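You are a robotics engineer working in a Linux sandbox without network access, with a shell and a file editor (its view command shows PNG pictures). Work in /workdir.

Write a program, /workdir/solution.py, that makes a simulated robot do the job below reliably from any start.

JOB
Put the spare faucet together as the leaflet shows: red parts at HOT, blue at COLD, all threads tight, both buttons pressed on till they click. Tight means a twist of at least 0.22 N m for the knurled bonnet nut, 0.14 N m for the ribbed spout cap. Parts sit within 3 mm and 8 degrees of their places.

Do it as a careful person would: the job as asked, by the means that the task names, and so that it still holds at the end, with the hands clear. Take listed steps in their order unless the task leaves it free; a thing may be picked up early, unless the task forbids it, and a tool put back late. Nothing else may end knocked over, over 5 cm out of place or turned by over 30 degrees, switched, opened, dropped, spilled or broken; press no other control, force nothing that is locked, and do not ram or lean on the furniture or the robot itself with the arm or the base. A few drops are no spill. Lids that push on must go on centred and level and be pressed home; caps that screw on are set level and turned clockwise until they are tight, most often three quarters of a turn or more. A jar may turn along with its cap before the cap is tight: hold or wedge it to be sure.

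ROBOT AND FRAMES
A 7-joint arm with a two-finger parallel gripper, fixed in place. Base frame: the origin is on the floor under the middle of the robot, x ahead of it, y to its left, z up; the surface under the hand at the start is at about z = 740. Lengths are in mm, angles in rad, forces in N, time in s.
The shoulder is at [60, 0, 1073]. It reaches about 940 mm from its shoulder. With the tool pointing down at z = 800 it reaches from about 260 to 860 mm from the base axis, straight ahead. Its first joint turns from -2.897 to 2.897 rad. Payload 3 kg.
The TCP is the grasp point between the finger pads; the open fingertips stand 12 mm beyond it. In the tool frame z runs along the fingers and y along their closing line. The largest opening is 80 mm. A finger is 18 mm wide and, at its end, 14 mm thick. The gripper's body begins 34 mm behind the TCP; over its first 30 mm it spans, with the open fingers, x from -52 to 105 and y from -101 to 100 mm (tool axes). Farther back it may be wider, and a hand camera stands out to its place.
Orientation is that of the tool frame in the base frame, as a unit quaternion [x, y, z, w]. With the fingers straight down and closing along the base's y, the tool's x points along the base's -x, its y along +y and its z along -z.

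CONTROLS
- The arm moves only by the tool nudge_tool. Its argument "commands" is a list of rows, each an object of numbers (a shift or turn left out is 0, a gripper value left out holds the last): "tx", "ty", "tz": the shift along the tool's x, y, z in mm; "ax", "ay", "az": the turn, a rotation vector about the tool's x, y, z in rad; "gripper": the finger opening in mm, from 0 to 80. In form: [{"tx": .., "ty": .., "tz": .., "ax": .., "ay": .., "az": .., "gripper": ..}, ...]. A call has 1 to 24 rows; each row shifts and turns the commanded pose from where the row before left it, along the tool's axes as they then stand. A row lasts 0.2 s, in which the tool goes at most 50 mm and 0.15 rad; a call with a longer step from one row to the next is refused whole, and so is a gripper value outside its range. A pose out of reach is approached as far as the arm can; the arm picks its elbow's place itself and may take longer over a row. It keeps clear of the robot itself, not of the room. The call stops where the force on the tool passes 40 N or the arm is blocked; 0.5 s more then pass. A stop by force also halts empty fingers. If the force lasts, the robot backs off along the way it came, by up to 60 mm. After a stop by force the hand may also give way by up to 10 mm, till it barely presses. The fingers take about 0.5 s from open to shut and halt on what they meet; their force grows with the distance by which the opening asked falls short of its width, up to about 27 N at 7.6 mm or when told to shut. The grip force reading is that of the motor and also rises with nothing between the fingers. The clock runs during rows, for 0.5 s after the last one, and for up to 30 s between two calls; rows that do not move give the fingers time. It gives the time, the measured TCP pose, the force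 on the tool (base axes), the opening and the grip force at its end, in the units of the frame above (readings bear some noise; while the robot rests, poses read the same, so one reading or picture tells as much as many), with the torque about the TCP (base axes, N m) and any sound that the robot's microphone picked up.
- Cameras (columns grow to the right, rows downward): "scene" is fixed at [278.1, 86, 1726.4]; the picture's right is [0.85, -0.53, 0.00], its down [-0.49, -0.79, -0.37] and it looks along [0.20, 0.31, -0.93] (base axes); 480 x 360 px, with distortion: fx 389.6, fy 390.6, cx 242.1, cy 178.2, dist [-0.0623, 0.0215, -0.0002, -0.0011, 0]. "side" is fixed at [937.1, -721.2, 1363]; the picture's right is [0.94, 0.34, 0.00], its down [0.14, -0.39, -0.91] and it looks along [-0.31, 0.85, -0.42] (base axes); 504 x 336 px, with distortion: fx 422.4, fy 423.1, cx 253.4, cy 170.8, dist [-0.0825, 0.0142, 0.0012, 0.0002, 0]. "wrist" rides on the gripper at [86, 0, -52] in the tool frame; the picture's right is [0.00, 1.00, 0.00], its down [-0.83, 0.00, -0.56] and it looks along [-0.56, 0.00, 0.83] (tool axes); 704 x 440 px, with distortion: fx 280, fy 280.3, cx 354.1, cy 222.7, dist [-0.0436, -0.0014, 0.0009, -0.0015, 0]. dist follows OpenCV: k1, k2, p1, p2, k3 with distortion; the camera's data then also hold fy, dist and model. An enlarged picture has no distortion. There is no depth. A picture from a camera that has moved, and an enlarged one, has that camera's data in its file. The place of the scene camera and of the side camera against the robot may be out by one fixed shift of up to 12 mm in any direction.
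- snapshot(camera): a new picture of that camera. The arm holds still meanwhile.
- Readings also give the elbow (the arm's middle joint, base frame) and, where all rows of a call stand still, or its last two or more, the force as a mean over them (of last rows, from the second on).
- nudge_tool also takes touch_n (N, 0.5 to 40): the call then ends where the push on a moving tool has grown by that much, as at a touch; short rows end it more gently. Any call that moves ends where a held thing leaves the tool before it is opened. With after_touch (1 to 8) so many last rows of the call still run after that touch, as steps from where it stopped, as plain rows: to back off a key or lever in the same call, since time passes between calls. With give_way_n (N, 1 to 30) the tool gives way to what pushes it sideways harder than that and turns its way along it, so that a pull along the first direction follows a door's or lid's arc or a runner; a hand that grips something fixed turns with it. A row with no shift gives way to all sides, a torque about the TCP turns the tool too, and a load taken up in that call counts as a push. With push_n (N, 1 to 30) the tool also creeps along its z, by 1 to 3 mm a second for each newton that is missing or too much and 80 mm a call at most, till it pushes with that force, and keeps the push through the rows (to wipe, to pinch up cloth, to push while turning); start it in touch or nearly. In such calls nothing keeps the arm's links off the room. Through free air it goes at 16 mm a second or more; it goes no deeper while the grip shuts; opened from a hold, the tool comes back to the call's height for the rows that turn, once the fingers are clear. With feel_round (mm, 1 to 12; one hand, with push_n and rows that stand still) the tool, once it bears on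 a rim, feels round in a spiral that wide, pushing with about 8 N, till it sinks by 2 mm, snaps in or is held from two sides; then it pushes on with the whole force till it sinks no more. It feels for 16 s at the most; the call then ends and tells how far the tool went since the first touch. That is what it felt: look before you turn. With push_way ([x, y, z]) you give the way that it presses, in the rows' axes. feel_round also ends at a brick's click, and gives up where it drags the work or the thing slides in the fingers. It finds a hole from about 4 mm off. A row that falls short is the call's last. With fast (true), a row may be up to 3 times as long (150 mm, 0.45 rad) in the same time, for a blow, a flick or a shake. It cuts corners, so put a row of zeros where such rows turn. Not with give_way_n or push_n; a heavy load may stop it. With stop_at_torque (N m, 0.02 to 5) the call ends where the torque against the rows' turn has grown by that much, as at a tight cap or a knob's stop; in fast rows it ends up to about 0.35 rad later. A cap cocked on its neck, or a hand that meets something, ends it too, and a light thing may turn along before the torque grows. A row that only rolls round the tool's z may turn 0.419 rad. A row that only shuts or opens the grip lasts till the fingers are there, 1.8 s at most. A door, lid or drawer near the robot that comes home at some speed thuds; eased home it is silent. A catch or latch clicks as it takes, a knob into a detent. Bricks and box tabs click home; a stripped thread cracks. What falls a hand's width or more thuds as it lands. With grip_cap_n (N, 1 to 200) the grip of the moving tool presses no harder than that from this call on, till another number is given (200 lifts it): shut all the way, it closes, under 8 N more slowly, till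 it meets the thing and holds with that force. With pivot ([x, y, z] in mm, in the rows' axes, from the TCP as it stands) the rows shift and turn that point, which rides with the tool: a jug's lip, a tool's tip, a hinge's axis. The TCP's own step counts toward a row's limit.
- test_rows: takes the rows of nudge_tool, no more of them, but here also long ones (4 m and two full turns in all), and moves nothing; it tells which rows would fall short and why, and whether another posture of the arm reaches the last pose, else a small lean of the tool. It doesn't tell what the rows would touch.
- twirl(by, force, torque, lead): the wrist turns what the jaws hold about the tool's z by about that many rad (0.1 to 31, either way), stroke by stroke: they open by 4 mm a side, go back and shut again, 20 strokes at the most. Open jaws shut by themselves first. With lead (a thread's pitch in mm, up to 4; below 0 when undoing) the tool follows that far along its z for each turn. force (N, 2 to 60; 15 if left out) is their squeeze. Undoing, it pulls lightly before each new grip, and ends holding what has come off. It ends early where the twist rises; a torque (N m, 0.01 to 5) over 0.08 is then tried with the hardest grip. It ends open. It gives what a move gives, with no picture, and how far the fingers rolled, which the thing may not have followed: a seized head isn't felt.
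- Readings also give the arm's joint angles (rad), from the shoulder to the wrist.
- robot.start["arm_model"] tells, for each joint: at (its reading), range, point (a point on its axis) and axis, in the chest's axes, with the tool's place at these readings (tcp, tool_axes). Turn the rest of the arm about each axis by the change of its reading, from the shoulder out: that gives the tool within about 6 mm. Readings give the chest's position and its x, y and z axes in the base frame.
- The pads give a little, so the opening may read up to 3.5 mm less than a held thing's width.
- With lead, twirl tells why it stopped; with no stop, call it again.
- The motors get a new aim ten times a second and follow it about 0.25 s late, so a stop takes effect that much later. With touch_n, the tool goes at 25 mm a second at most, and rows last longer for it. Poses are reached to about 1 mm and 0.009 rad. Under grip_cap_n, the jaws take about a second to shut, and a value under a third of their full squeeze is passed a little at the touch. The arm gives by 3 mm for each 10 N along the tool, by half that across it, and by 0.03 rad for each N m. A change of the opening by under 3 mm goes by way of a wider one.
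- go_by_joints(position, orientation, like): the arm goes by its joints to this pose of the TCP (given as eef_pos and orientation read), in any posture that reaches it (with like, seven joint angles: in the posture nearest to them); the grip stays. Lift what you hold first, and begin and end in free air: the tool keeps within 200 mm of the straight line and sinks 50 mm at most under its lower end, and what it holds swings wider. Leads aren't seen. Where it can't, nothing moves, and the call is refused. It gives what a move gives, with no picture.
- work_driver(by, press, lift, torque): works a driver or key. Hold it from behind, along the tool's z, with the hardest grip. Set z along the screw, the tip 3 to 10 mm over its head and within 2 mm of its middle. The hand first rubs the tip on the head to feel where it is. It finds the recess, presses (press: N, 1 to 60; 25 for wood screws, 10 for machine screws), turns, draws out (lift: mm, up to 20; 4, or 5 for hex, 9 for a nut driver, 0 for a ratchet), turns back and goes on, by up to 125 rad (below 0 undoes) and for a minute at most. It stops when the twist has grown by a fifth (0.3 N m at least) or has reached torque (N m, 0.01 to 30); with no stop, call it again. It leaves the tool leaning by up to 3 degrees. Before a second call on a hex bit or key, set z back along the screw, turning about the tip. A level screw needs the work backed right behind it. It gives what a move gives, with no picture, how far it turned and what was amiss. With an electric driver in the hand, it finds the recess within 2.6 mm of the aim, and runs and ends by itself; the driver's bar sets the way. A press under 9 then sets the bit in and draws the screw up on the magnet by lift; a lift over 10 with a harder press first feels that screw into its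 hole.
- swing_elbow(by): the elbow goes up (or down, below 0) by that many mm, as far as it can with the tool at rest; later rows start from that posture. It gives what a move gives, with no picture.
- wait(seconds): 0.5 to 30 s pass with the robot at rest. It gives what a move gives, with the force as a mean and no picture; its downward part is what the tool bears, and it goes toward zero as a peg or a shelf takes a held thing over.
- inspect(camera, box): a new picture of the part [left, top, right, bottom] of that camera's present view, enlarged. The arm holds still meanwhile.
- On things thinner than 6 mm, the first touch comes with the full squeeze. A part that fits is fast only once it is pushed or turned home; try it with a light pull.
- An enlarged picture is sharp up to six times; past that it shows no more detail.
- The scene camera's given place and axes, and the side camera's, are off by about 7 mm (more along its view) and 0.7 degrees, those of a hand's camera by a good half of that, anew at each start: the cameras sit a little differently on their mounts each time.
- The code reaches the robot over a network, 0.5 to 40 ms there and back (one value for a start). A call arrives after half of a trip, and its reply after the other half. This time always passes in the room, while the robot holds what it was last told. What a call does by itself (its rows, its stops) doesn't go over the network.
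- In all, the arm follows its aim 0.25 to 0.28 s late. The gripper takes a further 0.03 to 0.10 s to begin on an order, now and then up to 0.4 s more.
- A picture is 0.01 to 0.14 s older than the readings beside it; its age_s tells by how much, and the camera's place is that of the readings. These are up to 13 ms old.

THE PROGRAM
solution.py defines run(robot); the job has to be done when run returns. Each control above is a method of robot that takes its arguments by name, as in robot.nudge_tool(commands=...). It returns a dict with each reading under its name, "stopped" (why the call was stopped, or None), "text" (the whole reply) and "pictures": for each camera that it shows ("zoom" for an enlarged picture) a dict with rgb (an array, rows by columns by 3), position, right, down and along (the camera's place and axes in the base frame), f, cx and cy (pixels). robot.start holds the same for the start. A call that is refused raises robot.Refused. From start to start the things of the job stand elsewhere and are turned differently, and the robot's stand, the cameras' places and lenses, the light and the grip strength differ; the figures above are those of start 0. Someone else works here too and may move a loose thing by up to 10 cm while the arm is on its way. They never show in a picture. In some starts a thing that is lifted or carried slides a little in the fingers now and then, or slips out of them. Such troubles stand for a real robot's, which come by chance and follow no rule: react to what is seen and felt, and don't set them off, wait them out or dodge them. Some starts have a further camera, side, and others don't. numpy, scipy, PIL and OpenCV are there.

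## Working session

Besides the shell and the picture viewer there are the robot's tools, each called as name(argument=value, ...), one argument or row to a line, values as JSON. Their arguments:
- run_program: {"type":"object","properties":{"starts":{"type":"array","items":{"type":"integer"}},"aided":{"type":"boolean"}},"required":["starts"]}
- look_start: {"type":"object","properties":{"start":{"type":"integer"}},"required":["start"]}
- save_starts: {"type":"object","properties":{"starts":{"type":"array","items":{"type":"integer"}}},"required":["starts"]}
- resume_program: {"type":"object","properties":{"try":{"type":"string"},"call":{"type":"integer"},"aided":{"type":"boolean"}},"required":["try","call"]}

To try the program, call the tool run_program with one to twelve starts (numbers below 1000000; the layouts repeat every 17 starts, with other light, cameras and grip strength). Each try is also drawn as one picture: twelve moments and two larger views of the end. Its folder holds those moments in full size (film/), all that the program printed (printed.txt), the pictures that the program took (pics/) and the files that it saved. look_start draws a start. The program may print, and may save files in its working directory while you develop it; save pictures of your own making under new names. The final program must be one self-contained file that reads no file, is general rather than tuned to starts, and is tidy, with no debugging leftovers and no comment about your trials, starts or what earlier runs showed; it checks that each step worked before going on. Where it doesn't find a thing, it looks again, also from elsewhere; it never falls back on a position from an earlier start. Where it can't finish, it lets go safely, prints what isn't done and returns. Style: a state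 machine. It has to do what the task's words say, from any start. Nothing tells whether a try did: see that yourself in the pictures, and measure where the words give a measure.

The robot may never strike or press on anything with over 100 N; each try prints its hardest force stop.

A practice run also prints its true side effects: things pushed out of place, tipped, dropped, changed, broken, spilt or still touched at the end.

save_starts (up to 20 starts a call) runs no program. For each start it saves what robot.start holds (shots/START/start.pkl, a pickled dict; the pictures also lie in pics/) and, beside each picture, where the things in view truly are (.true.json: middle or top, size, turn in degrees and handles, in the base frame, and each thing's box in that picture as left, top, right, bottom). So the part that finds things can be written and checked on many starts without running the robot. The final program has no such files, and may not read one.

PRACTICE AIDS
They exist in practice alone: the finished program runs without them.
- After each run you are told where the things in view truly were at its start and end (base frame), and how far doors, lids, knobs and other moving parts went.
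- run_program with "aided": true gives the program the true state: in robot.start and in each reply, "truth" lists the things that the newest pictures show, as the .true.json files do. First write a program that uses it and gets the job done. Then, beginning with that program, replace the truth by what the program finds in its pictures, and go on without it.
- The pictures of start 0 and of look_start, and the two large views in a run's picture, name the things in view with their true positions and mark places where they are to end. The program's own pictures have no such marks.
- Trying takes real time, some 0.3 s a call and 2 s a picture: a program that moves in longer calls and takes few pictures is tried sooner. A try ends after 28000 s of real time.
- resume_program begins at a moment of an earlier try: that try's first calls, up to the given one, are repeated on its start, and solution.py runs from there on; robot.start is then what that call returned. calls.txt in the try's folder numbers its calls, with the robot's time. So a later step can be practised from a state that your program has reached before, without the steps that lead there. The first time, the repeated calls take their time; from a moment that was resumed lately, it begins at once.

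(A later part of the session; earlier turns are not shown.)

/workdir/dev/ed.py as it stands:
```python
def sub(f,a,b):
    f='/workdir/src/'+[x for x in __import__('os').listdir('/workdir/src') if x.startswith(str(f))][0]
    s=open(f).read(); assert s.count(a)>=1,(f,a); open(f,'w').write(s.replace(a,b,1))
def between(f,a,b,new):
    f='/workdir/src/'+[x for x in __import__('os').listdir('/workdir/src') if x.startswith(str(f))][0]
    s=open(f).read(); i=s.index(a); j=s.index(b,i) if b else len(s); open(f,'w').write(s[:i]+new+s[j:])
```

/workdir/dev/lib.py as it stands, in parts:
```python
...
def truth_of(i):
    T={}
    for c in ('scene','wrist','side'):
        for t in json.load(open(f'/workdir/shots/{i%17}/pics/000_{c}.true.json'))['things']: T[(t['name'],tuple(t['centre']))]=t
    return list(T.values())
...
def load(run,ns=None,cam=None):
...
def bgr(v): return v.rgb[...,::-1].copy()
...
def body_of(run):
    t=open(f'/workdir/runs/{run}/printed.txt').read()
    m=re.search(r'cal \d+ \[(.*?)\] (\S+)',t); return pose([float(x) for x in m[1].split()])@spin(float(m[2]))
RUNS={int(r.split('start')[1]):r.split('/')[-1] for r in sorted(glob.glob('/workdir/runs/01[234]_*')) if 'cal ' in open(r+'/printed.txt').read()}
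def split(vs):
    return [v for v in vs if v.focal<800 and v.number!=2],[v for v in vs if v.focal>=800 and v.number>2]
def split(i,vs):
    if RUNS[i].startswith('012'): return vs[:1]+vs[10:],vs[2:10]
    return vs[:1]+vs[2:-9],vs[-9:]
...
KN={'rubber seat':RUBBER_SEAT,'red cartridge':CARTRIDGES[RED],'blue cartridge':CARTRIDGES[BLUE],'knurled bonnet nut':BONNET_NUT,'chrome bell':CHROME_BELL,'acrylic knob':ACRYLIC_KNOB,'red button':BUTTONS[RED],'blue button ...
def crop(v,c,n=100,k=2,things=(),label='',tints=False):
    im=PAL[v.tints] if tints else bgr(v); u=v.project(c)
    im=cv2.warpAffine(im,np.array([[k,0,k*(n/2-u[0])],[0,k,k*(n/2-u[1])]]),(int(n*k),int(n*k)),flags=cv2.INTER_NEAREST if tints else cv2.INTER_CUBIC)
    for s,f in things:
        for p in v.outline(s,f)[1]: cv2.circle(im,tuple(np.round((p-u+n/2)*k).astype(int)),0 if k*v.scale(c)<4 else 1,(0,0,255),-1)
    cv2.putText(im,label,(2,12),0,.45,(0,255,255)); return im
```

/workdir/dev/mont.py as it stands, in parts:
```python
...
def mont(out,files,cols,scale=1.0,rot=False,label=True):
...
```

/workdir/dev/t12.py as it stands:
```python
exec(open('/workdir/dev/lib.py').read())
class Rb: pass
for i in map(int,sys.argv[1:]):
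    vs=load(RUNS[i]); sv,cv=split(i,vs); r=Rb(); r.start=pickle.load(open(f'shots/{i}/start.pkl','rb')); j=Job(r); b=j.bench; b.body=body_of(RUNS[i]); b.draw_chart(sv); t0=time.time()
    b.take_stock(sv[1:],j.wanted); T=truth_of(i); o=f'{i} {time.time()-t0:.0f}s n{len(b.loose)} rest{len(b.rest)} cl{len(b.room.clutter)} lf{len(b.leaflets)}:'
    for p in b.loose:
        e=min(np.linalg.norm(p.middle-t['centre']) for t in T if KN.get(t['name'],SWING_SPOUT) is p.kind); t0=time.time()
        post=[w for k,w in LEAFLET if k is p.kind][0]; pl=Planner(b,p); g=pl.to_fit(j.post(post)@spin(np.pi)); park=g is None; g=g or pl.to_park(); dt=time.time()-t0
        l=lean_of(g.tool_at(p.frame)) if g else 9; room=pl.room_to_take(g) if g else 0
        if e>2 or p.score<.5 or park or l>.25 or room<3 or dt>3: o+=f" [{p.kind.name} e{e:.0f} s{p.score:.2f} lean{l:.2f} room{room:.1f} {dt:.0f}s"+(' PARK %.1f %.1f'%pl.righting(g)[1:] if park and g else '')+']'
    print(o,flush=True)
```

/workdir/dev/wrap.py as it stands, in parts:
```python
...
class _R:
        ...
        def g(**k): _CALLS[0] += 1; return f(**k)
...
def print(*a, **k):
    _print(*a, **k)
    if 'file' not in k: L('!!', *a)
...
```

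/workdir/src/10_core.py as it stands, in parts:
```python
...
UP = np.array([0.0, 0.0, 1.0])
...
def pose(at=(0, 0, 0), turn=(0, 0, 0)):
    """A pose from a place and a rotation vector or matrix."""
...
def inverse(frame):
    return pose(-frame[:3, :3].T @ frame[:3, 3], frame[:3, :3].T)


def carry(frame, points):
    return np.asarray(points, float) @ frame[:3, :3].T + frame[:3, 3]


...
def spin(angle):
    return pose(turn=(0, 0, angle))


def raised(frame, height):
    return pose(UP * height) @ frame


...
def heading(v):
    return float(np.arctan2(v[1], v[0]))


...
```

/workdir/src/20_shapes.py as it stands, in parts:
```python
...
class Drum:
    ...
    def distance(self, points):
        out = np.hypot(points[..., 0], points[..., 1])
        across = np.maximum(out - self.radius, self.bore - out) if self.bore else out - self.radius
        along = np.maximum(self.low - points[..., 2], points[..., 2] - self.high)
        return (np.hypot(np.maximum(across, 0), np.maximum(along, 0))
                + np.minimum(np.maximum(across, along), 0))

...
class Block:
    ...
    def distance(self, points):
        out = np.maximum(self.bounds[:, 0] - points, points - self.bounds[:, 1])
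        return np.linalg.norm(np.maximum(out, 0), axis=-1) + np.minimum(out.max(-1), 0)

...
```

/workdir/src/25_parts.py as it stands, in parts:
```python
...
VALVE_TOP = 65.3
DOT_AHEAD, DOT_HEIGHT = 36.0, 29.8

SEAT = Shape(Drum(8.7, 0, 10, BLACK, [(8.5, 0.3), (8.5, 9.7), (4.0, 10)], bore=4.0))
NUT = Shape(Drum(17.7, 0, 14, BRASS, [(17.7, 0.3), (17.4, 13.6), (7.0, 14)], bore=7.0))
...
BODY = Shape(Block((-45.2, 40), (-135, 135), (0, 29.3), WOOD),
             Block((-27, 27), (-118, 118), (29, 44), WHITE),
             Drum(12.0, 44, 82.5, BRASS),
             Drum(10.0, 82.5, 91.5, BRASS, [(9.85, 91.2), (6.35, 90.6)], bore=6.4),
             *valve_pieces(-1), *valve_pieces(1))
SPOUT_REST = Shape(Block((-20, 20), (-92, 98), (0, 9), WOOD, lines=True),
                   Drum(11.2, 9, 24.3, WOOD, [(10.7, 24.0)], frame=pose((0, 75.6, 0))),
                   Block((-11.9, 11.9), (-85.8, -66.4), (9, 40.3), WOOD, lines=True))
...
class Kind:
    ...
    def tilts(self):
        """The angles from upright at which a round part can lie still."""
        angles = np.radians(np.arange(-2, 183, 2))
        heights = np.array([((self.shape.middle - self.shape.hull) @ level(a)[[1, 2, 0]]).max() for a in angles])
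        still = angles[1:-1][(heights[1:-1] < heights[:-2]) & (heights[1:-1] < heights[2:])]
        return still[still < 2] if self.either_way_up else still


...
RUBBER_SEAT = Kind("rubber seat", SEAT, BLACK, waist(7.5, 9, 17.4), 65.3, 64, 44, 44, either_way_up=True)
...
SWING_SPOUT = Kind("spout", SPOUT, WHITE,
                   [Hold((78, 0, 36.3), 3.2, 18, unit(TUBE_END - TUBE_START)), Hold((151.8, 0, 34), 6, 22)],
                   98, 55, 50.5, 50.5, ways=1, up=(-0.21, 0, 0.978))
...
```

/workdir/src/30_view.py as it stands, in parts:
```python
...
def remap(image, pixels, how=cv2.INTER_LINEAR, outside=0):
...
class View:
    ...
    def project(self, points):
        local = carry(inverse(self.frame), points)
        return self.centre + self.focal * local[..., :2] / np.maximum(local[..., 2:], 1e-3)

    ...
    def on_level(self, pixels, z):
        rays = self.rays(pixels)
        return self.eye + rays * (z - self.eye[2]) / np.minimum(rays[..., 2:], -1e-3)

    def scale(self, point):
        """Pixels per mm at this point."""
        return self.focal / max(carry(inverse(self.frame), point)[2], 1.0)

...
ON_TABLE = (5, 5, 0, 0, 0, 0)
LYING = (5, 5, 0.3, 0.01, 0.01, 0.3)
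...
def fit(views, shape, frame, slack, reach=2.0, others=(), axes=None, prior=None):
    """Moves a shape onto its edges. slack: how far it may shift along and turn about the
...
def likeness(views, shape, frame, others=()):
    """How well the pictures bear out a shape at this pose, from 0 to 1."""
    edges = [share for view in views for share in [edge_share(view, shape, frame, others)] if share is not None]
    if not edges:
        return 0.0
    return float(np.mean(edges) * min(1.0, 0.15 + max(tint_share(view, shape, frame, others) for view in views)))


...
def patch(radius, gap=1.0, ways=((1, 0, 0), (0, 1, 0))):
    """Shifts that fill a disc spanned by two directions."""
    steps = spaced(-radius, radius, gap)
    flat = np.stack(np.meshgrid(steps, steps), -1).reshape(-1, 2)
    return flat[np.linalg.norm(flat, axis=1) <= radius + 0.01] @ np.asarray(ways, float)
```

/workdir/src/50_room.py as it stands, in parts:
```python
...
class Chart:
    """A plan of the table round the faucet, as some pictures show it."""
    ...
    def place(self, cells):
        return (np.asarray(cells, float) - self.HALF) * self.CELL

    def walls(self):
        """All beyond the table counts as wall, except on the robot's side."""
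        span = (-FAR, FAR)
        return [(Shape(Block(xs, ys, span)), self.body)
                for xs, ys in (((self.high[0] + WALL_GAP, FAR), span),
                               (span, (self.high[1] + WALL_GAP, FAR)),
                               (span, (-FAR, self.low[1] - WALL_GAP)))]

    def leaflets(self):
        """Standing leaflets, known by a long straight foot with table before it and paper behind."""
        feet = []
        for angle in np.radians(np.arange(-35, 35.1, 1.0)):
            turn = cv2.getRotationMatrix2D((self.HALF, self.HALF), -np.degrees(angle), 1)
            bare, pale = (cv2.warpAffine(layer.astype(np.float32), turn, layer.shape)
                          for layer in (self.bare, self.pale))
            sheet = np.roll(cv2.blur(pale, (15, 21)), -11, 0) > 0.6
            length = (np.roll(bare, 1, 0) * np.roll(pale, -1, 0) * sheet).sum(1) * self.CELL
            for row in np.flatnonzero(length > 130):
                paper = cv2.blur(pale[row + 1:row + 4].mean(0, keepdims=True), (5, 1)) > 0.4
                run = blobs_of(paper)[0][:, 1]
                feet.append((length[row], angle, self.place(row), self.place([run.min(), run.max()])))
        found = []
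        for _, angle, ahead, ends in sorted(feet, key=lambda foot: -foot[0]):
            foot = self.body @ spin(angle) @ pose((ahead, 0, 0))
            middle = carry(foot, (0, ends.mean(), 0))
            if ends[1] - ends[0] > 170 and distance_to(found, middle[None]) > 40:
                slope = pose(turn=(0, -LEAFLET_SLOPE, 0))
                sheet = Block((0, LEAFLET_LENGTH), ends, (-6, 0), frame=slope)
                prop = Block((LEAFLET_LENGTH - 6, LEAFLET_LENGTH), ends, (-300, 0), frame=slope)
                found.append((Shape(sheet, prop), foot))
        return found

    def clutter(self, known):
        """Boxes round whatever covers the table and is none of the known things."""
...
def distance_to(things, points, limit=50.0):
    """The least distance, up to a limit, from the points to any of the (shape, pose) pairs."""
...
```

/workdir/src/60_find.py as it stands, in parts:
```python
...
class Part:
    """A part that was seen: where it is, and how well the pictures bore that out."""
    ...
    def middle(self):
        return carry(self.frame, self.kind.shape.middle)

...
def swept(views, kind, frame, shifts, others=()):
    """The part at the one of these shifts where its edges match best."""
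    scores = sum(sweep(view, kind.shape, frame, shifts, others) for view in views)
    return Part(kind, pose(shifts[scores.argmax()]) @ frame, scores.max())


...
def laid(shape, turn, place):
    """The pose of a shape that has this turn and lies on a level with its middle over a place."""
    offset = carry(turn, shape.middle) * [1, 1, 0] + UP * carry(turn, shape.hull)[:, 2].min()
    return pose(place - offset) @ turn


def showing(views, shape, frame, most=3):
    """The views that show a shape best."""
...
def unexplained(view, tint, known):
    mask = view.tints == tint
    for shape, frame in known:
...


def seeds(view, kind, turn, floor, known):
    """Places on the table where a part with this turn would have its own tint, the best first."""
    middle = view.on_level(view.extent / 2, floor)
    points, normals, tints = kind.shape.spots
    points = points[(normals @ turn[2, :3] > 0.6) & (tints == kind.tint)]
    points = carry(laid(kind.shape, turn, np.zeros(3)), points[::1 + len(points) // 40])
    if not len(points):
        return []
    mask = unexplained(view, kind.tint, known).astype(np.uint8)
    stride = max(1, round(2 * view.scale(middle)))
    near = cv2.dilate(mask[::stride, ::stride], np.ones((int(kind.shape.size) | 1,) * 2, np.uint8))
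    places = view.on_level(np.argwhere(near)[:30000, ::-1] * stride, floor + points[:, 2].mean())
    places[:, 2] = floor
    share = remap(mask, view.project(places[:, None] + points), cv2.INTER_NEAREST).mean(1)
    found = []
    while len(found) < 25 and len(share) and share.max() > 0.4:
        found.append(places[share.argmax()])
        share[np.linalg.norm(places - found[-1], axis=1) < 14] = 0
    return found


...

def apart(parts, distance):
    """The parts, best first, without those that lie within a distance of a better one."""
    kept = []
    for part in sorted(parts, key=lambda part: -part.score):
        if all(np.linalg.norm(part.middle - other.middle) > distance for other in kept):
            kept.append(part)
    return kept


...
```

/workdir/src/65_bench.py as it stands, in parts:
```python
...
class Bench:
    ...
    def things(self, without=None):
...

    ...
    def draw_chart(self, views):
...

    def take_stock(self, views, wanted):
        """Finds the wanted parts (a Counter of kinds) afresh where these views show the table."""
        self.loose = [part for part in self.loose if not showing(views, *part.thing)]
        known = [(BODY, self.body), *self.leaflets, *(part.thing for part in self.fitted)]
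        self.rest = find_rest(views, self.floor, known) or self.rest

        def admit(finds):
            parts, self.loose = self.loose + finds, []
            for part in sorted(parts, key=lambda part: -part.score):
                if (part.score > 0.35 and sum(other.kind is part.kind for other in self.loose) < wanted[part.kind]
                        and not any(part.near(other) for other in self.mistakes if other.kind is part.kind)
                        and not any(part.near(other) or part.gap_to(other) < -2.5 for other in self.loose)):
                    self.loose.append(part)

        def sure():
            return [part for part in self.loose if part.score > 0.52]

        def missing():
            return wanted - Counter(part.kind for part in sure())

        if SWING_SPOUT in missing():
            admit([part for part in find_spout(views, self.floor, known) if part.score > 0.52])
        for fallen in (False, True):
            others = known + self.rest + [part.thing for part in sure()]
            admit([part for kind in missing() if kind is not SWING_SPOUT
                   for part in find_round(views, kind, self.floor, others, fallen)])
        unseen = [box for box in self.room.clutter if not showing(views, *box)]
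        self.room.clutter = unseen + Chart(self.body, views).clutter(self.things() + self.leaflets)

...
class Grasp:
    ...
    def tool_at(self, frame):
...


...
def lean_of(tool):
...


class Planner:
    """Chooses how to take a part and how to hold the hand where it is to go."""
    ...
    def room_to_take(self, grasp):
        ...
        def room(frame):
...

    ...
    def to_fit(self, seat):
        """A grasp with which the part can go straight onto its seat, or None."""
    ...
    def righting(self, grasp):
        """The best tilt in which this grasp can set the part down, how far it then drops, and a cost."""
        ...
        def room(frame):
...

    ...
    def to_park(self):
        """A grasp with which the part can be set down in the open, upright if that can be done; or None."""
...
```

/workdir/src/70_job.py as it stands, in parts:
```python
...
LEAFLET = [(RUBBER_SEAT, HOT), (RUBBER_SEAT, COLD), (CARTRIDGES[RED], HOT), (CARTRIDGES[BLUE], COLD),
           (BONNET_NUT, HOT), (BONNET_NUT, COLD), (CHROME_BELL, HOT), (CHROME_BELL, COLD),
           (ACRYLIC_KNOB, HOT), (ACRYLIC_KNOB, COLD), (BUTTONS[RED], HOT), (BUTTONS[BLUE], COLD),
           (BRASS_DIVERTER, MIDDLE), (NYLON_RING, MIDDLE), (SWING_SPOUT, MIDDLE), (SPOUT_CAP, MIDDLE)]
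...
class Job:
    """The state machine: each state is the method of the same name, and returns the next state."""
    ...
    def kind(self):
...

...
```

```bash
cd /workdir; cat dev/mont.py; cat > dev/t13.py <<'EOF'
exec(open('/workdir/dev/lib.py').read())
i=8
vs=load(RUNS[i]); sv,cv=split(i,vs); b=body_of(RUNS[i]); ch=Chart(b,sv); lf=ch.leaflets()
for s,f in lf: print((inverse(b)@f)[:3,3], heading(f[:3,0]), s.pieces[0].bounds)
cv2.imwrite('view/a.png',mont([cv2.resize(bgr(v),(528,330)) for v in sv],3))
for t in truth_of(i): print(t['name'],t['centre'],t['size'],t.get('turn'))
EOF
python3 dev/t13.py
```

```text
import sys,cv2,numpy as np
def mont(out,files,cols,scale=1.0,rot=False,label=True):
    ims=[]
    for f in files:
        im=cv2.imread(f) if isinstance(f,str) else f
        if rot: im=cv2.rotate(im,cv2.ROTATE_180)
        if scale!=1: im=cv2.resize(im,None,fx=scale,fy=scale,interpolation=cv2.INTER_AREA if scale<1 else cv2.INTER_CUBIC)
        if label and isinstance(f,str): cv2.putText(im,f.split('/')[-1][:-4],(3,14),0,0.5,(0,255,255),1)
        ims.append(im)
    H=max(i.shape[0] for i in ims); W=max(i.shape[1] for i in ims)
    rows=-(-len(ims)//cols); M=np.zeros((rows*H,cols*W,3),np.uint8)
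    for k,im in enumerate(ims): M[k//cols*H:k//cols*H+im.shape[0],k%cols*W:k%cols*W+im.shape[1]]=im
    cv2.imwrite(out,M)
if __name__=='__main__':
    mont(sys.argv[1],sys.argv[5:],int(sys.argv[2]),float(sys.argv[3]),sys.argv[4]=='1')Traceback (most recent call last):
  File "/workdir/dev/t13.py", line 1, in <module>
    exec(open('/workdir/dev/lib.py').read())
    ~~~~^^^^^^^^^^^^^^^^^^^^^^^^^^^^^^^^^^^^
  File "<string>", line 35, in <module>
FileNotFoundError: [Errno 2] No such file or directory: '/workdir/runs/014_start8/printed.txt'
```

```bash
cd /workdir; sed -i 's/01\[234\]_\*/01[23]_*/' dev/lib.py; cat > dev/t13.py <<'EOF'
exec(open('/workdir/dev/lib.py').read())
i=8
vs=load(RUNS[i]); sv,cv=split(i,vs); b=body_of(RUNS[i]); ch=Chart(b,sv); lf=ch.leaflets()
for s,f in lf: print((inverse(b)@f)[:3,3], heading(f[:3,0]), s.pieces[0].bounds[1])
mont('view/a.png',[cv2.resize(bgr(v),(440,275)) for v in sv],4)
for t in truth_of(i): print(t['name'],t['centre'],t['size'],t.get('turn'))
EOF
python3 dev/t13.py
```

```text
[140.91   4.92   0.  ] 0.036272777336041465 [-144.  285.]
[131.98   2.3    0.  ] 0.018819484816098166 [-663. -399.]
[-42.   0.   0.] 0.0013661922961548743 [-129.  129.]
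rubber seat [422.0, 410.0, 745.0] [17.0, 17.0, 10.0] None
red cartridge [543.0, 41.0, 763.0] [25.0, 25.0, 47.0] None
chrome bell [778.0, 234.0, 757.0] [48.0, 48.0, 33.0] None
acrylic knob [593.0, 305.0, 751.0] [44.0, 44.0, 22.0] None
rubber seat [591.0, 385.0, 745.0] [17.0, 17.0, 10.0] None
blue cartridge [798.0, 374.0, 763.0] [25.0, 25.0, 47.0] None
chrome bell [608.0, 19.0, 757.0] [48.0, 48.0, 33.0] None
acrylic knob [521.0, 98.0, 751.0] [44.0, 44.0, 22.0] None
brass diverter [596.0, 244.0, 755.0] [12.0, 12.0, 30.0] None
nylon ring [415.0, 473.0, 744.0] [34.0, 34.0, 9.0] None
swing spout [432.0, 302.0, 761.0] [34.0, 180.0, 67.0] None
knurled bonnet nut [599.0, 456.0, 747.0] [36.0, 36.0, 14.0] None
red button [545.0, 405.0, 747.0] [18.0, 18.0, 14.0] None
knurled bonnet nut [795.0, 168.0, 747.0] [36.0, 36.0, 14.0] None
blue button [421.0, 59.0, 747.0] [18.0, 18.0, 14.0] None
ribbed spout cap [797.0, 297.0, 751.0] [34.0, 34.0, 23.0] None
```

View /workdir/view/a.png

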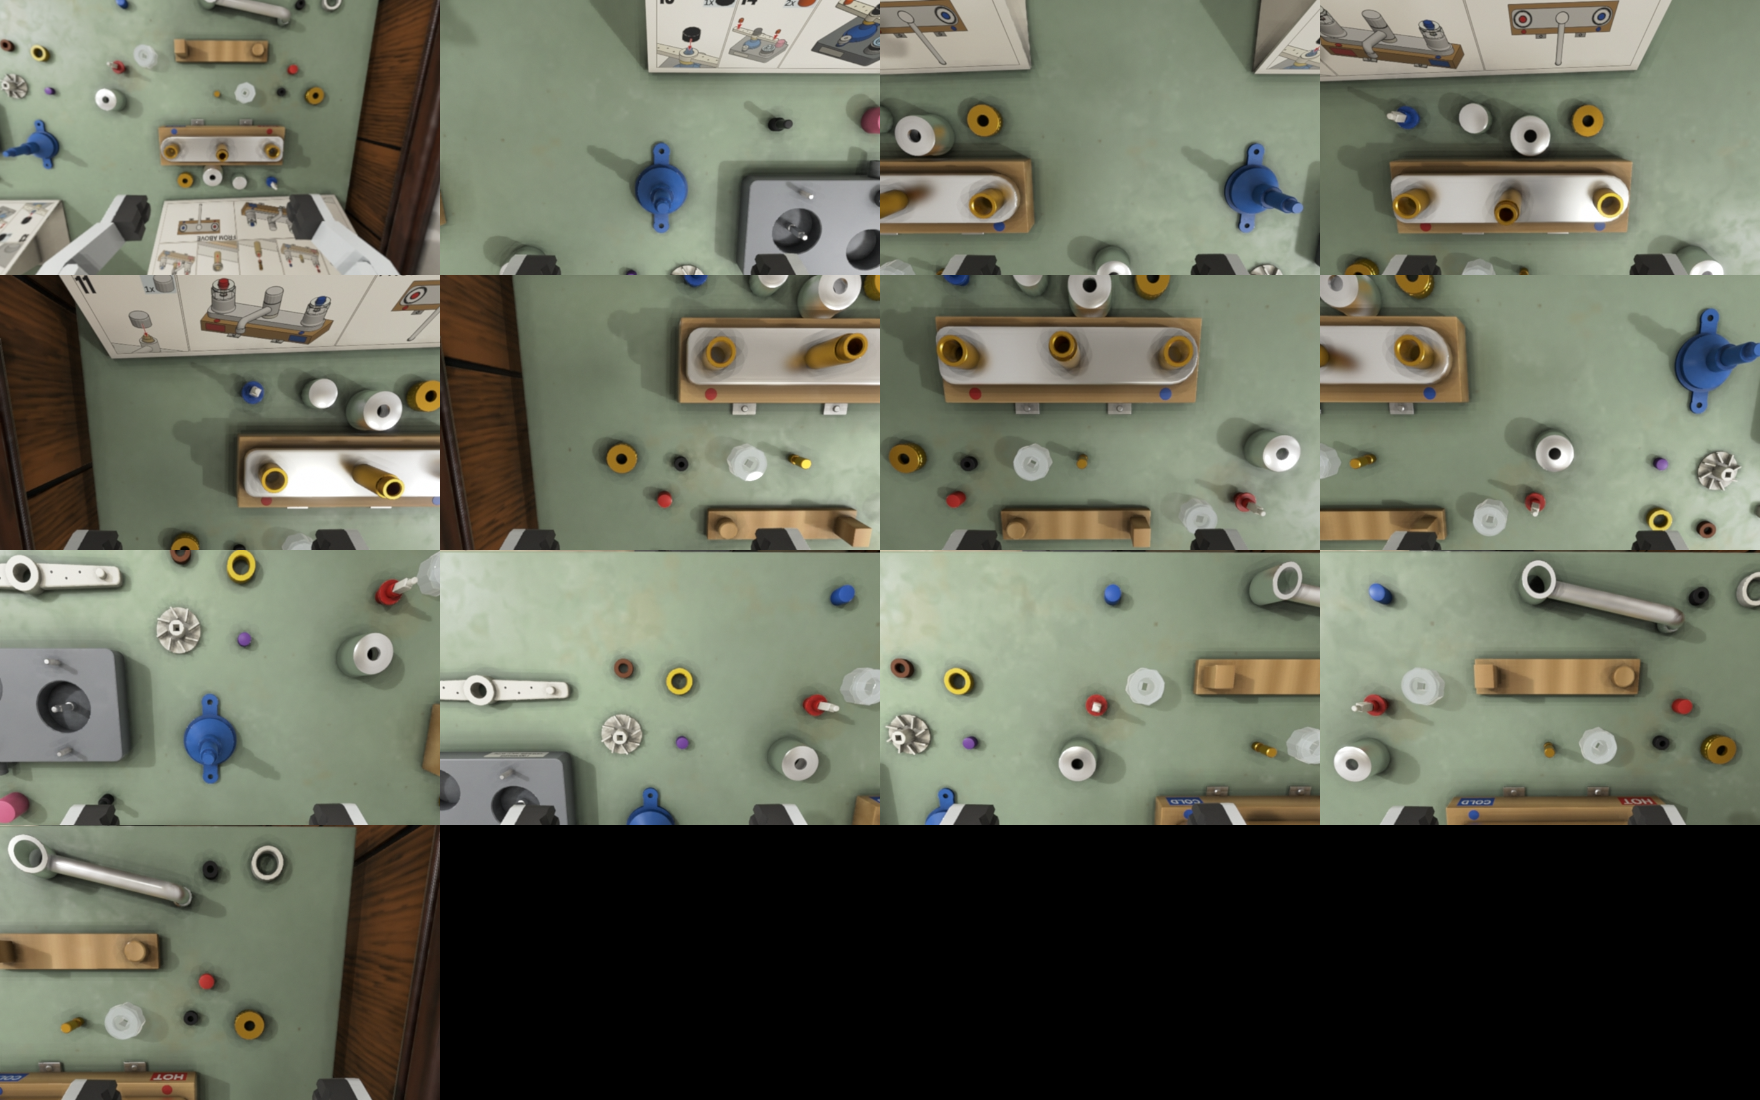

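```bash
cd /workdir; python3 - <<'EOF'
exec(open('/workdir/dev/ed.py').read())
sub(50,"distance_to(found, middle[None]) > 40","distance_to([(BODY, self.body), *found], middle[None]) > 40")
EOF
cat > dev/t13.py <<'EOF'
exec(open('/workdir/dev/lib.py').read())
for i in sorted(RUNS):
    vs=load(RUNS[i]); sv,cv=split(i,vs); b=body_of(RUNS[i]); o=f'{i}'
    for views in (sv[:1],sv):
        ch=Chart(b,views); lf=ch.leaflets(); o+=f' | {ch.low} {ch.high}'
        for s,f in lf: o+=f" ({(inverse(b)@f)[0,3]:.0f} {heading((inverse(b)@f)[:3,0]):.2f} {s.pieces[0].bounds[1]})"
    print(o)
EOF
python3 dev/t13.py; timeout 550 python3 dev/t10.py
```

```text
0 | [-303. -555.] [240. 318.] (149 -0.23 [-126.  192.]) | [-330. -678.] [240. 318.] (152 -0.23 [-126.  240.]) (144 -0.00 [-633. -396.])
1 | [-303. -549.] [363. 318.] (161 -0.12 [-111.  150.]) | [-333. -672.] [363. 318.] (161 -0.12 [-273.  147.])
3 | [-273. -552.] [207. 318.] (168 0.03 [-168.  135.]) | [-330. -678.] [270. 318.] (168 0.03 [-159.  261.]) (141 0.00 [-690. -396.])
4 | [-291. -549.] [237. 318.] (165 -0.05 [-132.  159.]) | [-330. -669.] [264. 318.] (168 -0.02 [-162.  258.]) (138 0.00 [-660. -396.])
5 | [-279. -540.] [237. 318.] (150 -0.02 [-153.  153.]) | [-330. -663.] [237. 318.] (150 -0.05 [-189.  234.]) (141 -0.00 [-639. -396.])
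6 | [-294. -564.] [378. 315.] (165 0.17 [-198.   90.]) (150 -0.02 [-573. -396.]) | [-330. -684.] [378. 318.] (165 0.17 [-192.  234.]) (141 0.00 [-573. -396.])
7 | [-330. -444.] [165. 315.] | [-330. -570.] [216. 318.] (139 -0.16 [-141.  279.])
8 | [-294. -537.] [222. 318.] (141 0.00 [-138.  147.]) | [-330. -678.] [222. 318.] (141 0.03 [-144.  285.]) (132 0.02 [-663. -399.])
9 | [-288. -552.] [387. 315.] (156 -0.03 [-132.  144.]) | [-330. -678.] [387. 318.] (156 0.02 [-288.  132.]) (153 -0.02 [-687. -393.])
10 | [-303. -561.] [216. 318.] (126 -0.00 [-144.  150.]) (150 -0.02 [-570. -396.]) | [-330. -687.] [264. 318.] (129 0.02 [-162.  261.]) (123 0.03 [-705. -405.])
11 | [-330. -456.] [165. 318.] | [-330. -576.] [219. 318.] (168 -0.02 [-165.  255.])
12 | [-285. -546.] [213. 315.] (132 -0.03 [-174.  150.]) | [-330. -678.] [213. 318.] (132 -0.03 [-240.  180.]) (123 0.03 [-639. -408.])
13 | [-330. -459.] [174. 318.] | [-330. -582.] [216. 318.] (141 0.00 [-189.  231.])
14 | [-288. -537.] [201. 318.] (155 -0.09 [-171.  162.]) | [-330. -672.] [210. 318.] (155 -0.10 [-231.  189.]) (141 -0.00 [-642. -396.])
15 | [-306. -567.] [246. 315.] (153 0.21 [-180.  117.]) (141 0.00 [-576. -402.]) | [-330. -693.] [357. 318.] (156 0.21 [-291.  129.]) (144 0.00 [-576. -399.]) (-102 0.00 [-687. -516.])
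{'rubber seat': array([ 0., 90.]), 'red cartridge': array([  0., 106., 180.]), 'blue cartridge': array([  0., 106., 180.]), 'bonnet nut': array([  0.,  90., 180.]), 'chrome bell': array([  0.,  94., 180.]), 'acrylic knob': array([  0.,  90., 106., 180.]), 'red button': array([  0.,  90., 180.]), 'blue button': array([  0.,  90., 180.]), 'diverter': array([  0.,  90., 180.]), 'nylon ring': array([ 0., 90.]), 'spout cap': array([  0.,  90., 180.])}
0 rest [-200.   -4.] |sea 88 93 F57|car 70|car 69|nut 80 83|bel 72 75 F39|kno 55 58|but 86 F47|but 90 F39|div 80 F34|rin 84 F35|cap 68 F41 15s
1 rest [-200.  -10.] |sea 72 78 F57|car 62|car 69|nut 73 69|bel 66 68 F36|kno 43 49|but 73|but 82 F38|div 62 F45|rin 66 F38|cap 68 F31 14s
3 rest [-200.   -4.] |sea 83 82 F61|car 73|car 71|nut 72 68|bel 77 75 F44|kno 52 52|but 78 F35|but 81 F40|div 76 F45|rin 68 F42|cap 76 F34 10s
4 rest [-200.   -3.] |sea 57(e1.9) 60 F67|car 61|car 57|nut 85 80|bel 64 76 F42|kno 45 52|but 94 F42|but 68 F51|div 68|rin 64 F44|cap 57 F41 10s
5 rest [-201.   -3.] |sea 86 76 F66|car 66|car 67|nut 72 84|bel 77 73 F49|kno 50 53|but 81 F39|but 71 F53|div 71 F41|rin 77 F39|cap 70 F41 11s
6 rest [-200.   -4.] |sea 77 80 F48|car 74|car 73|nut 69 78|bel 57 81 F34|kno 54 49|but 83 F39|but 86 F39|div 64 F32|rin 68 F34|cap 73 F35 14s
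7 rest [-196.  -74.] |sea 88 92 F34|car 73|car 80 F37|nut 80 80|bel 79 74 F31|kno 55 61|but 92 F42|but 92 F44|div 79 F32|rin 86 F39|cap 81 F44 11s
8 rest [-200.   -4.] |sea 88 85 F41|car 68|car 71|nut 70 69|bel 78 63 F33|kno 50 57 F30|but 84 F39|but 84 F40|div 67 F32|rin 76 F35|cap 79 F42 14s
9 rest [-200.   -4.] |sea 38 86 F57|car 66|car 73|nut 80 68|bel 61 66|kno 45 47|but 87 F44|but 90 F40|div 63 F36|rin 68 F34|cap 70 F34 10s
10 rest [-200.   -4.] |sea 83 76 F49|car 73|car 69|nut 72 76|bel 64 64 F35|kno 51 50|but 85 F41|but 89 F32|div 71 F44|rin 75 F33|cap 70 F45 13s
11 rest [-139.   33.] |sea 85 95 F57|car 73|car 71 F34|nut 88 75|bel 74 76 F32|kno 58 61|but 84 F40|but 93 F41|div 74 F42|rin 78 F32|cap 71 F32 14s
12 rest [-200.   -5.] |sea 79 -- F62|car 71|car 71|nut 83 84|bel 77 73 F42|kno 53 52|but 76 F45|but 82 F42|div 75 F42|rin 90 F36|cap 74 F54 15s
13 rest [-200.   -4.] |sea 87 90 F58|car 74|car 72 F30|nut 79 79|bel 78 71 F36|kno 48 62|but 92 F32|but 85 F42|div 72 F35|rin 85 F39|cap 66 F47 14s
14 rest [-200.   -4.] |sea 85 93 F58|car 75|car 75|nut 76 80|bel 72 75 F40|kno 56 53|but 86 F40|but 85 F41|div 79 F34|rin 80 F38|cap 80 F37 13s
15 rest [-200.   -5.] |sea 76 75 F39|car 59|car 65|nut 70 61|bel 68 60 F38|kno 52 51 F31|but 91 F43|but 77 F46|div 66 F33|rin 69 F32|cap 62 F41 16s
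```

```bash
cd /workdir; python3 - <<'EOF'
exec(open('/workdir/dev/ed.py').read())
sub(50,"if ends[1] - ends[0] > 170 and distance_to([(BODY, self.body), *found], middle[None]) > 40","if ahead > 60 and ends[1] - ends[0] > 170 and distance_to(found, middle[None]) > 40")
sub(50,'''"""Standing leaflets, known by a long straight foot with table before it and paper behind."""''','''"""Leaflets behind the faucet, known by a long straight foot with table before it and paper beyond."""''')
sub(50,'''    def walls(self):''','''    def spans(self, points):
        """Which of the points are over the table."""
        local = carry(inverse(self.body), points)[..., :2]
        return np.all((local > self.low) & (local < self.high), axis=-1)

    def walls(self):''')
between(60,"def seeds(view","def apart(",'''def perches(view, mask, kind, chart, known):
    """Places on the table, or on the flat top of a known thing, from which a part could reach into a mask."""
    floor = chart.body[2, 3]
    stride = max(1, round(2 * view.scale(view.on_level(view.extent / 2, floor))))
    near = cv2.dilate(mask[::stride, ::stride], np.ones((int(kind.shape.size) | 1,) * 2, np.uint8))
    pixels, groups = np.argwhere(near)[:, ::-1] * stride, []
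    for height in LEVELS:
        places = view.on_level(pixels, floor + height + kind.shape.size) - kind.shape.size * UP
        clear = np.min([shape.distance(carry(inverse(frame), places + 4 * UP)) for shape, frame in known], axis=0)
        groups.append(places[chart.spans(places) & (clear > 3) & ((clear < 5) | (height == 0))])
    return np.concatenate(groups)[:30000]


def seeds(view, kind, turns, chart, known):
    """Poses with one of these turns at which a part would have its own tint, grouped by place."""
    mask = unexplained(view, kind.tint, known).astype(np.uint8)
    places = perches(view, mask, kind, chart, known)
    frames = [laid(kind.shape, turn, np.zeros(3)) for turn in turns]
    points, normals, tints = kind.shape.spots
    shares = np.zeros((len(turns), len(places) + 1))
    for share, frame in zip(shares, frames if len(places) else ()):
        tops = points[(normals @ frame[2, :3] > 0.6) & (tints == kind.tint)]
        tops = carry(frame, tops[np.linspace(0, len(tops) - 1, 30).astype(int)])
        share[:-1] = remap(mask, view.project(places[:, None] + tops), cv2.INTER_NEAREST).mean(1)
    groups = []
    while len(groups) < (25 if len(turns) == 1 else 8) and shares.max() > 0.4:
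        away = np.linalg.norm(places - places[shares.max(0).argmax()], axis=1)
        near = np.flatnonzero(away < 8)
        groups.append([pose(places[near[share[near].argmax()]]) @ frame
                       for share, frame in zip(shares, frames) if share[near].max() > 0.7 * shares.max()])
        shares[:, np.flatnonzero(away < 14)] = 0
    return groups


def find_round(views, kind, chart, known, fallen=False):
    """All that looks like a part of this round kind, standing or else fallen."""
    turns = [spin(yaw) @ pose(turn=(0, tilt, 0)) for tilt in (kind.tilts[1:] if fallen else [0.0])
             for yaw in (np.arange(24) * np.pi / 12 if np.sin(tilt) > 0.1 else [0.0])]
    shifts, leads = patch(9.0, 0.9), []
    for view in views:
        for frames in seeds(view, kind, turns, chart, known):
            others = [thing for thing in known if distance_to([thing], frames[0][None, :3, 3]) < 45]
            tries = [swept([view], kind, frame, shifts, others) for frame in frames]
            leads += sorted(tries, key=lambda part: -part.score)[:3]
    parts = []
    for lead in sorted(leads, key=lambda part: -part.score)[:18] if fallen else apart(leads, 5.0)[:8]:
        near = showing(views, kind.shape, lead.frame)
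        frame = fit(near, kind.shape, lead.frame, LYING if fallen else ON_TABLE, 1.5, known)
        parts.append(Part(kind, frame, likeness(near, kind.shape, frame, known)))
    return parts


''')
sub(25,"DOT_AHEAD, DOT_HEIGHT = 36.0, 29.8\n","DOT_AHEAD, DOT_HEIGHT = 36.0, 29.8\nLEVELS = (0.0, 9.0, 29.3, 44.0)\n")
sub(65,'''    def take_stock(self, views, wanted):
        """Finds the wanted parts (a Counter of kinds) afresh where these views show the table."""''','''    def take_stock(self, views, wanted, sought=None):
        """Finds the wanted parts (a Counter of kinds) afresh in these views; the sought kind also if it has fallen."""''')
between(65,"        for fallen in (False, True):","        unseen = [box",'''        for kinds, fallen in ((missing(), False), ([sought], True)):
            others = known + self.rest + [part.thing for part in sure()]
            admit([part for kind in kinds if kind in missing() and kind is not SWING_SPOUT
                   for part in find_round(views, kind, self.chart, others, fallen)])
''')
EOF
sed -i 's/b.take_stock(sv\[1:\],j.wanted)/b.take_stock(sv[1:],j.wanted,RUBBER_SEAT)/' dev/t12.py
(timeout 560 python3 dev/t12.py 8 0 1 3 4 5 6 7 > /tmp/a.txt 2>&1 &  timeout 560 python3 dev/t12.py 9 10 11 12 13 14 15 > /tmp/b.txt 2>&1; wait); cat /tmp/a.txt /tmp/b.txt
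```

```text
8 20s n16 rest1 cl11 lf2: [spout cap e1 s0.79 lean0.10 room1.8 1s]
0 30s n16 rest1 cl13 lf2: [rubber seat e1 s0.88 lean0.42 room4.5 1s] [spout cap e1 s0.68 lean0.32 room10.0 1s]
1 30s n16 rest1 cl13 lf1: [rubber seat e1 s0.73 lean0.42 room8.8 2s] [spout e1 s0.70 lean0.11 room7.2 1s PARK 0.0 22.2] [nylon ring e1 s0.66 lean0.11 room0.1 3s] [acrylic knob e1 s0.49 lean0.00 room6.4 1s] [acrylic knob e1 s0.43 lean0.00 room10.0 0s]
3 15s n16 rest1 cl13 lf2: [rubber seat e0 s0.82 lean0.21 room7.3 8s]
4 17s n16 rest1 cl14 lf2: [rubber seat e572 s0.67 lean0.11 room0.1 2s] [acrylic knob e0 s0.45 lean0.31 room6.7 1s]
5 19s n16 rest1 cl14 lf2: [spout e1 s0.85 lean9.00 room0.0 0s] [blue cartridge e1 s0.67 lean0.53 room6.9 2s] [red cartridge e1 s0.66 lean0.31 room10.0 0s] [acrylic knob e1 s0.50 lean0.11 room10.0 0s]
6 27s n16 rest1 cl11 lf2: [spout e2 s0.88 lean9.00 room0.0 0s] [red button e1 s0.83 lean0.53 room5.6 2s] [bonnet nut e1 s0.69 lean0.32 room5.7 1s] [chrome bell e2 s0.57 lean0.32 room7.4 0s] [acrylic knob e1 s0.49 lean0.00 room10.0 0s]
7 18s n16 rest1 cl12 lf1: [spout e1 s0.89 lean0.00 room3.0 0s]
9 16s n16 rest1 cl14 lf2: [blue cartridge e0 s0.73 lean0.32 room10.0 1s] [rubber seat e0 s0.66 lean9.00 room0.0 5s] [chrome bell e2 s0.61 lean0.42 room10.0 1s] [acrylic knob e1 s0.47 lean0.00 room10.0 0s] [acrylic knob e0 s0.45 lean0.00 room10.0 0s]
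10 22s n16 rest1 cl12 lf2: [spout e1 s0.81 lean0.21 room2.9 1s] [acrylic knob e1 s0.50 lean0.00 room10.0 0s]
11 23s n16 rest1 cl11 lf1: [rubber seat e1 s0.95 lean0.21 room8.6 8s] [spout e2 s0.78 lean9.00 room0.0 0s] [chrome bell e1 s0.74 lean0.42 room10.0 0s]
12 23s n16 rest1 cl14 lf2: [spout e2 s0.91 lean9.00 room0.0 0s] [bonnet nut e1 s0.84 lean0.11 room5.8 5s] [blue button e0 s0.81 lean0.31 room10.0 4s] [rubber seat e607 s0.65 lean0.00 room0.1 4s]
13 23s n16 rest1 cl12 lf1: [rubber seat e1 s0.89 lean9.00 room0.0 2s] [acrylic knob e1 s0.44 lean9.00 room0.0 1s]
14 20s n16 rest1 cl13 lf2: [bonnet nut e0 s0.75 lean0.42 room5.5 2s]
15 23s n16 rest1 cl13 lf2: [red button e2 s0.91 lean9.00 room0.0 0s] [spout e1 s0.77 lean0.32 room10.0 0s] [rubber seat e2 s0.76 lean0.21 room6.2 3s] [nylon ring e2 s0.68 lean0.00 room10.0 0s] [red cartridge e2 s0.59 lean0.00 room10.0 0s]
```

```bash
cd /workdir; cat > dev/t12.py <<'EOF'
exec(open('/workdir/dev/lib.py').read())
class Rb: pass
KINDS={k.name:k for k,_ in LEAFLET}
def job_of(i):
    vs=load(RUNS[i]); sv,cv=split(i,vs); r=Rb(); r.start=pickle.load(open(f'shots/{i}/start.pkl','rb')); j=Job(r); b=j.bench; b.body=body_of(RUNS[i]); b.draw_chart(sv); j.sv=sv
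    f=f'/tmp/stock{i}.pkl'
    if not os.path.exists(f):
        b.take_stock(sv[1:],j.wanted,RUBBER_SEAT); pickle.dump(([(p.kind.name,p.frame,p.score) for p in b.loose],[x for _,x in b.rest]),open(f,'wb'))
    l,r=pickle.load(open(f,'rb')); b.loose=[Part(KINDS[n],x,s) for n,x,s in l]; b.rest=[(SPOUT_REST,x) for x in r]
    b.room.clutter=Chart(b.body,sv[1:]).clutter(b.things()+b.leaflets)
    return j
if __name__=='__main__' and sys.argv[0].endswith('t12.py'):
  for i in map(int,sys.argv[1:]):
    j=job_of(i); b=j.bench; T=truth_of(i); o=f'{i}:'
    for k,post in LEAFLET:
        ps=[p for p in b.loose if p.kind is k]
        if not ps: o+=f' [{k.name} missing]'; continue
        p=ps[0]; e=min(np.linalg.norm(p.middle-t['centre']) for t in T if KN.get(t['name'],SWING_SPOUT) is p.kind); t0=time.time()
        pl=Planner(b,p); seat=j.post(post)@spin(np.pi); g=pl.to_fit(seat); park=g is None; g=g or pl.to_park(); dt=time.time()-t0
        l=lean_of(g.tool_at(p.frame)) if g else 9; room=pl.room_to_take(g) if g else 0
        if e>3 or park or l>.25 or room<3 or dt>5: o+=f" [{p.kind.name} {p.middle[:2].round()} b{carry(inverse(b.body),p.middle)[:2].round()} e{e:.0f} lean{l:.2f} room{room:.1f} {dt:.0f}s"+(' PARK %.1f %.1f'%pl.righting(g)[1:] if park and g else '')+']'
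        b.loose.remove(p); b.fitted.append(Part(k,raised(seat,k.home)))
    print(o,flush=True)
EOF
(timeout 560 python3 dev/t12.py 8 0 1 3 4 5 6 7 > /tmp/a.txt 2>&1 &  timeout 560 python3 dev/t12.py 9 10 11 12 13 14 15 > /tmp/b.txt 2>&1; wait); cat /tmp/a.txt /tmp/b.txt
```

```text
8: [spout cap [797. 297.] b[87. 42.] e1 lean0.11 room1.0 1s]
0: [rubber seat [662. 539.] b[ 52. 284.] e1 lean0.42 room4.5 1s] [spout cap [416. 520.] b[-194.  265.] e1 lean0.32 room10.0 1s]
1: [rubber seat [383. 784.] b[166. 179.] e1 lean0.42 room8.8 2s] [nylon ring [336. 465.] b[-93. -13.] e1 lean9.00 room0.0 6s] [spout [279. 458.] b[-138.   22.] e1 lean0.00 room10.0 0s PARK 0.0 22.0]
3: [rubber seat [ 315. -401.] b[ -54. -316.] e0 lean0.21 room7.3 8s]
4: [rubber seat [ 741. -441.] b[  78. -546.] e572 lean0.11 room0.1 2s] [spout cap [546.  38.] b[-114.  -67.] e1 lean0.42 room9.0 2s]
5: [red cartridge [319.  32.] b[-292. -222.] e1 lean0.31 room10.0 0s] [blue cartridge [348. 539.] b[-261.  285.] e1 lean0.53 room6.9 2s] [spout [700. 169.] b[ 89. -86.] e1 lean9.00 room0.0 0s]
6: [bonnet nut [ 529. -605.] b[-55. 274.] e1 lean0.32 room5.7 1s] [chrome bell [ 510. -701.] b[ 42. 255.] e2 lean0.32 room6.0 0s] [red button [ 540. -443.] b[-217.  285.] e1 lean0.53 room7.0 2s] [spout [ 390. -598.] b[-62. 135.] e2 lean9.00 room0.0 0s]
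7: [spout [234. 493.] b[-196.  -72.] e1 lean0.00 room3.0 0s]
9: [rubber seat [371. 284.] b[-239.  129.] e0 lean9.00 room0.0 5s] [blue cartridge [695. 422.] b[ 85. 267.] e0 lean0.32 room10.0 1s] [chrome bell [530. 427.] b[-80. 272.] e2 lean0.42 room10.0 1s]
10: [spout [218. 376.] b[-190.    7.] e1 lean0.21 room2.9 1s]
11: [rubber seat [604. 381.] b[ -13. -312.] e1 lean0.21 room8.6 8s] [chrome bell [313. 826.] b[ 96. 208.] e1 lean0.42 room10.0 0s] [acrylic knob [215. 780.] b[ -6. 245.] e1 lean0.32 room0.7 0s] [spout [169. 594.] b[-171.  146.] e2 lean9.00 room0.0 0s]
12: [rubber seat [ 690. -291.] b[  81. -546.] e607 lean0.00 room0.1 4s] [blue button [579. -90.] b[ -30. -345.] e0 lean0.31 room10.0 4s] [spout [390. 205.] b[-220.  -50.] e2 lean9.00 room0.0 0s]
13: [rubber seat [   4. -806.] b[ 196. -251.] e1 lean9.00 room0.0 2s] [acrylic knob [ 556. -372.] b[-238.  302.] e1 lean9.00 room0.0 1s]
14: [bonnet nut [  5. 696.] b[-165.  284.] e0 lean0.42 room5.5 2s]
15: [red button [814. 424.] b[103. 268.] e2 lean9.00 room0.0 0s] [spout [491. 230.] b[-219.   74.] e1 lean0.32 room10.0 0s]
```

```bash
cd /workdir; cat > dev/t13.py <<'EOF'
exec(open('/workdir/dev/t12.py').read())
ims=[]
for i,c in ((1,(336,465)),(5,(700,169)),(6,(390,-598)),(11,(169,594)),(12,(390,205)),(13,(4,-806)),(13,(556,-372)),(15,(814,424))):
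    j=job_of(i); c=np.array([*c,755.]); v=min(j.sv[1:],key=lambda v:np.linalg.norm((v.project(c)-v.extent/2)*[.6,1]))
    ims.append(crop(v,c,400,1,j.bench.things(),label=str(i)))
mont('view/a.png',ims,4)
EOF
python3 dev/t13.py
```

```text
(no output)
```

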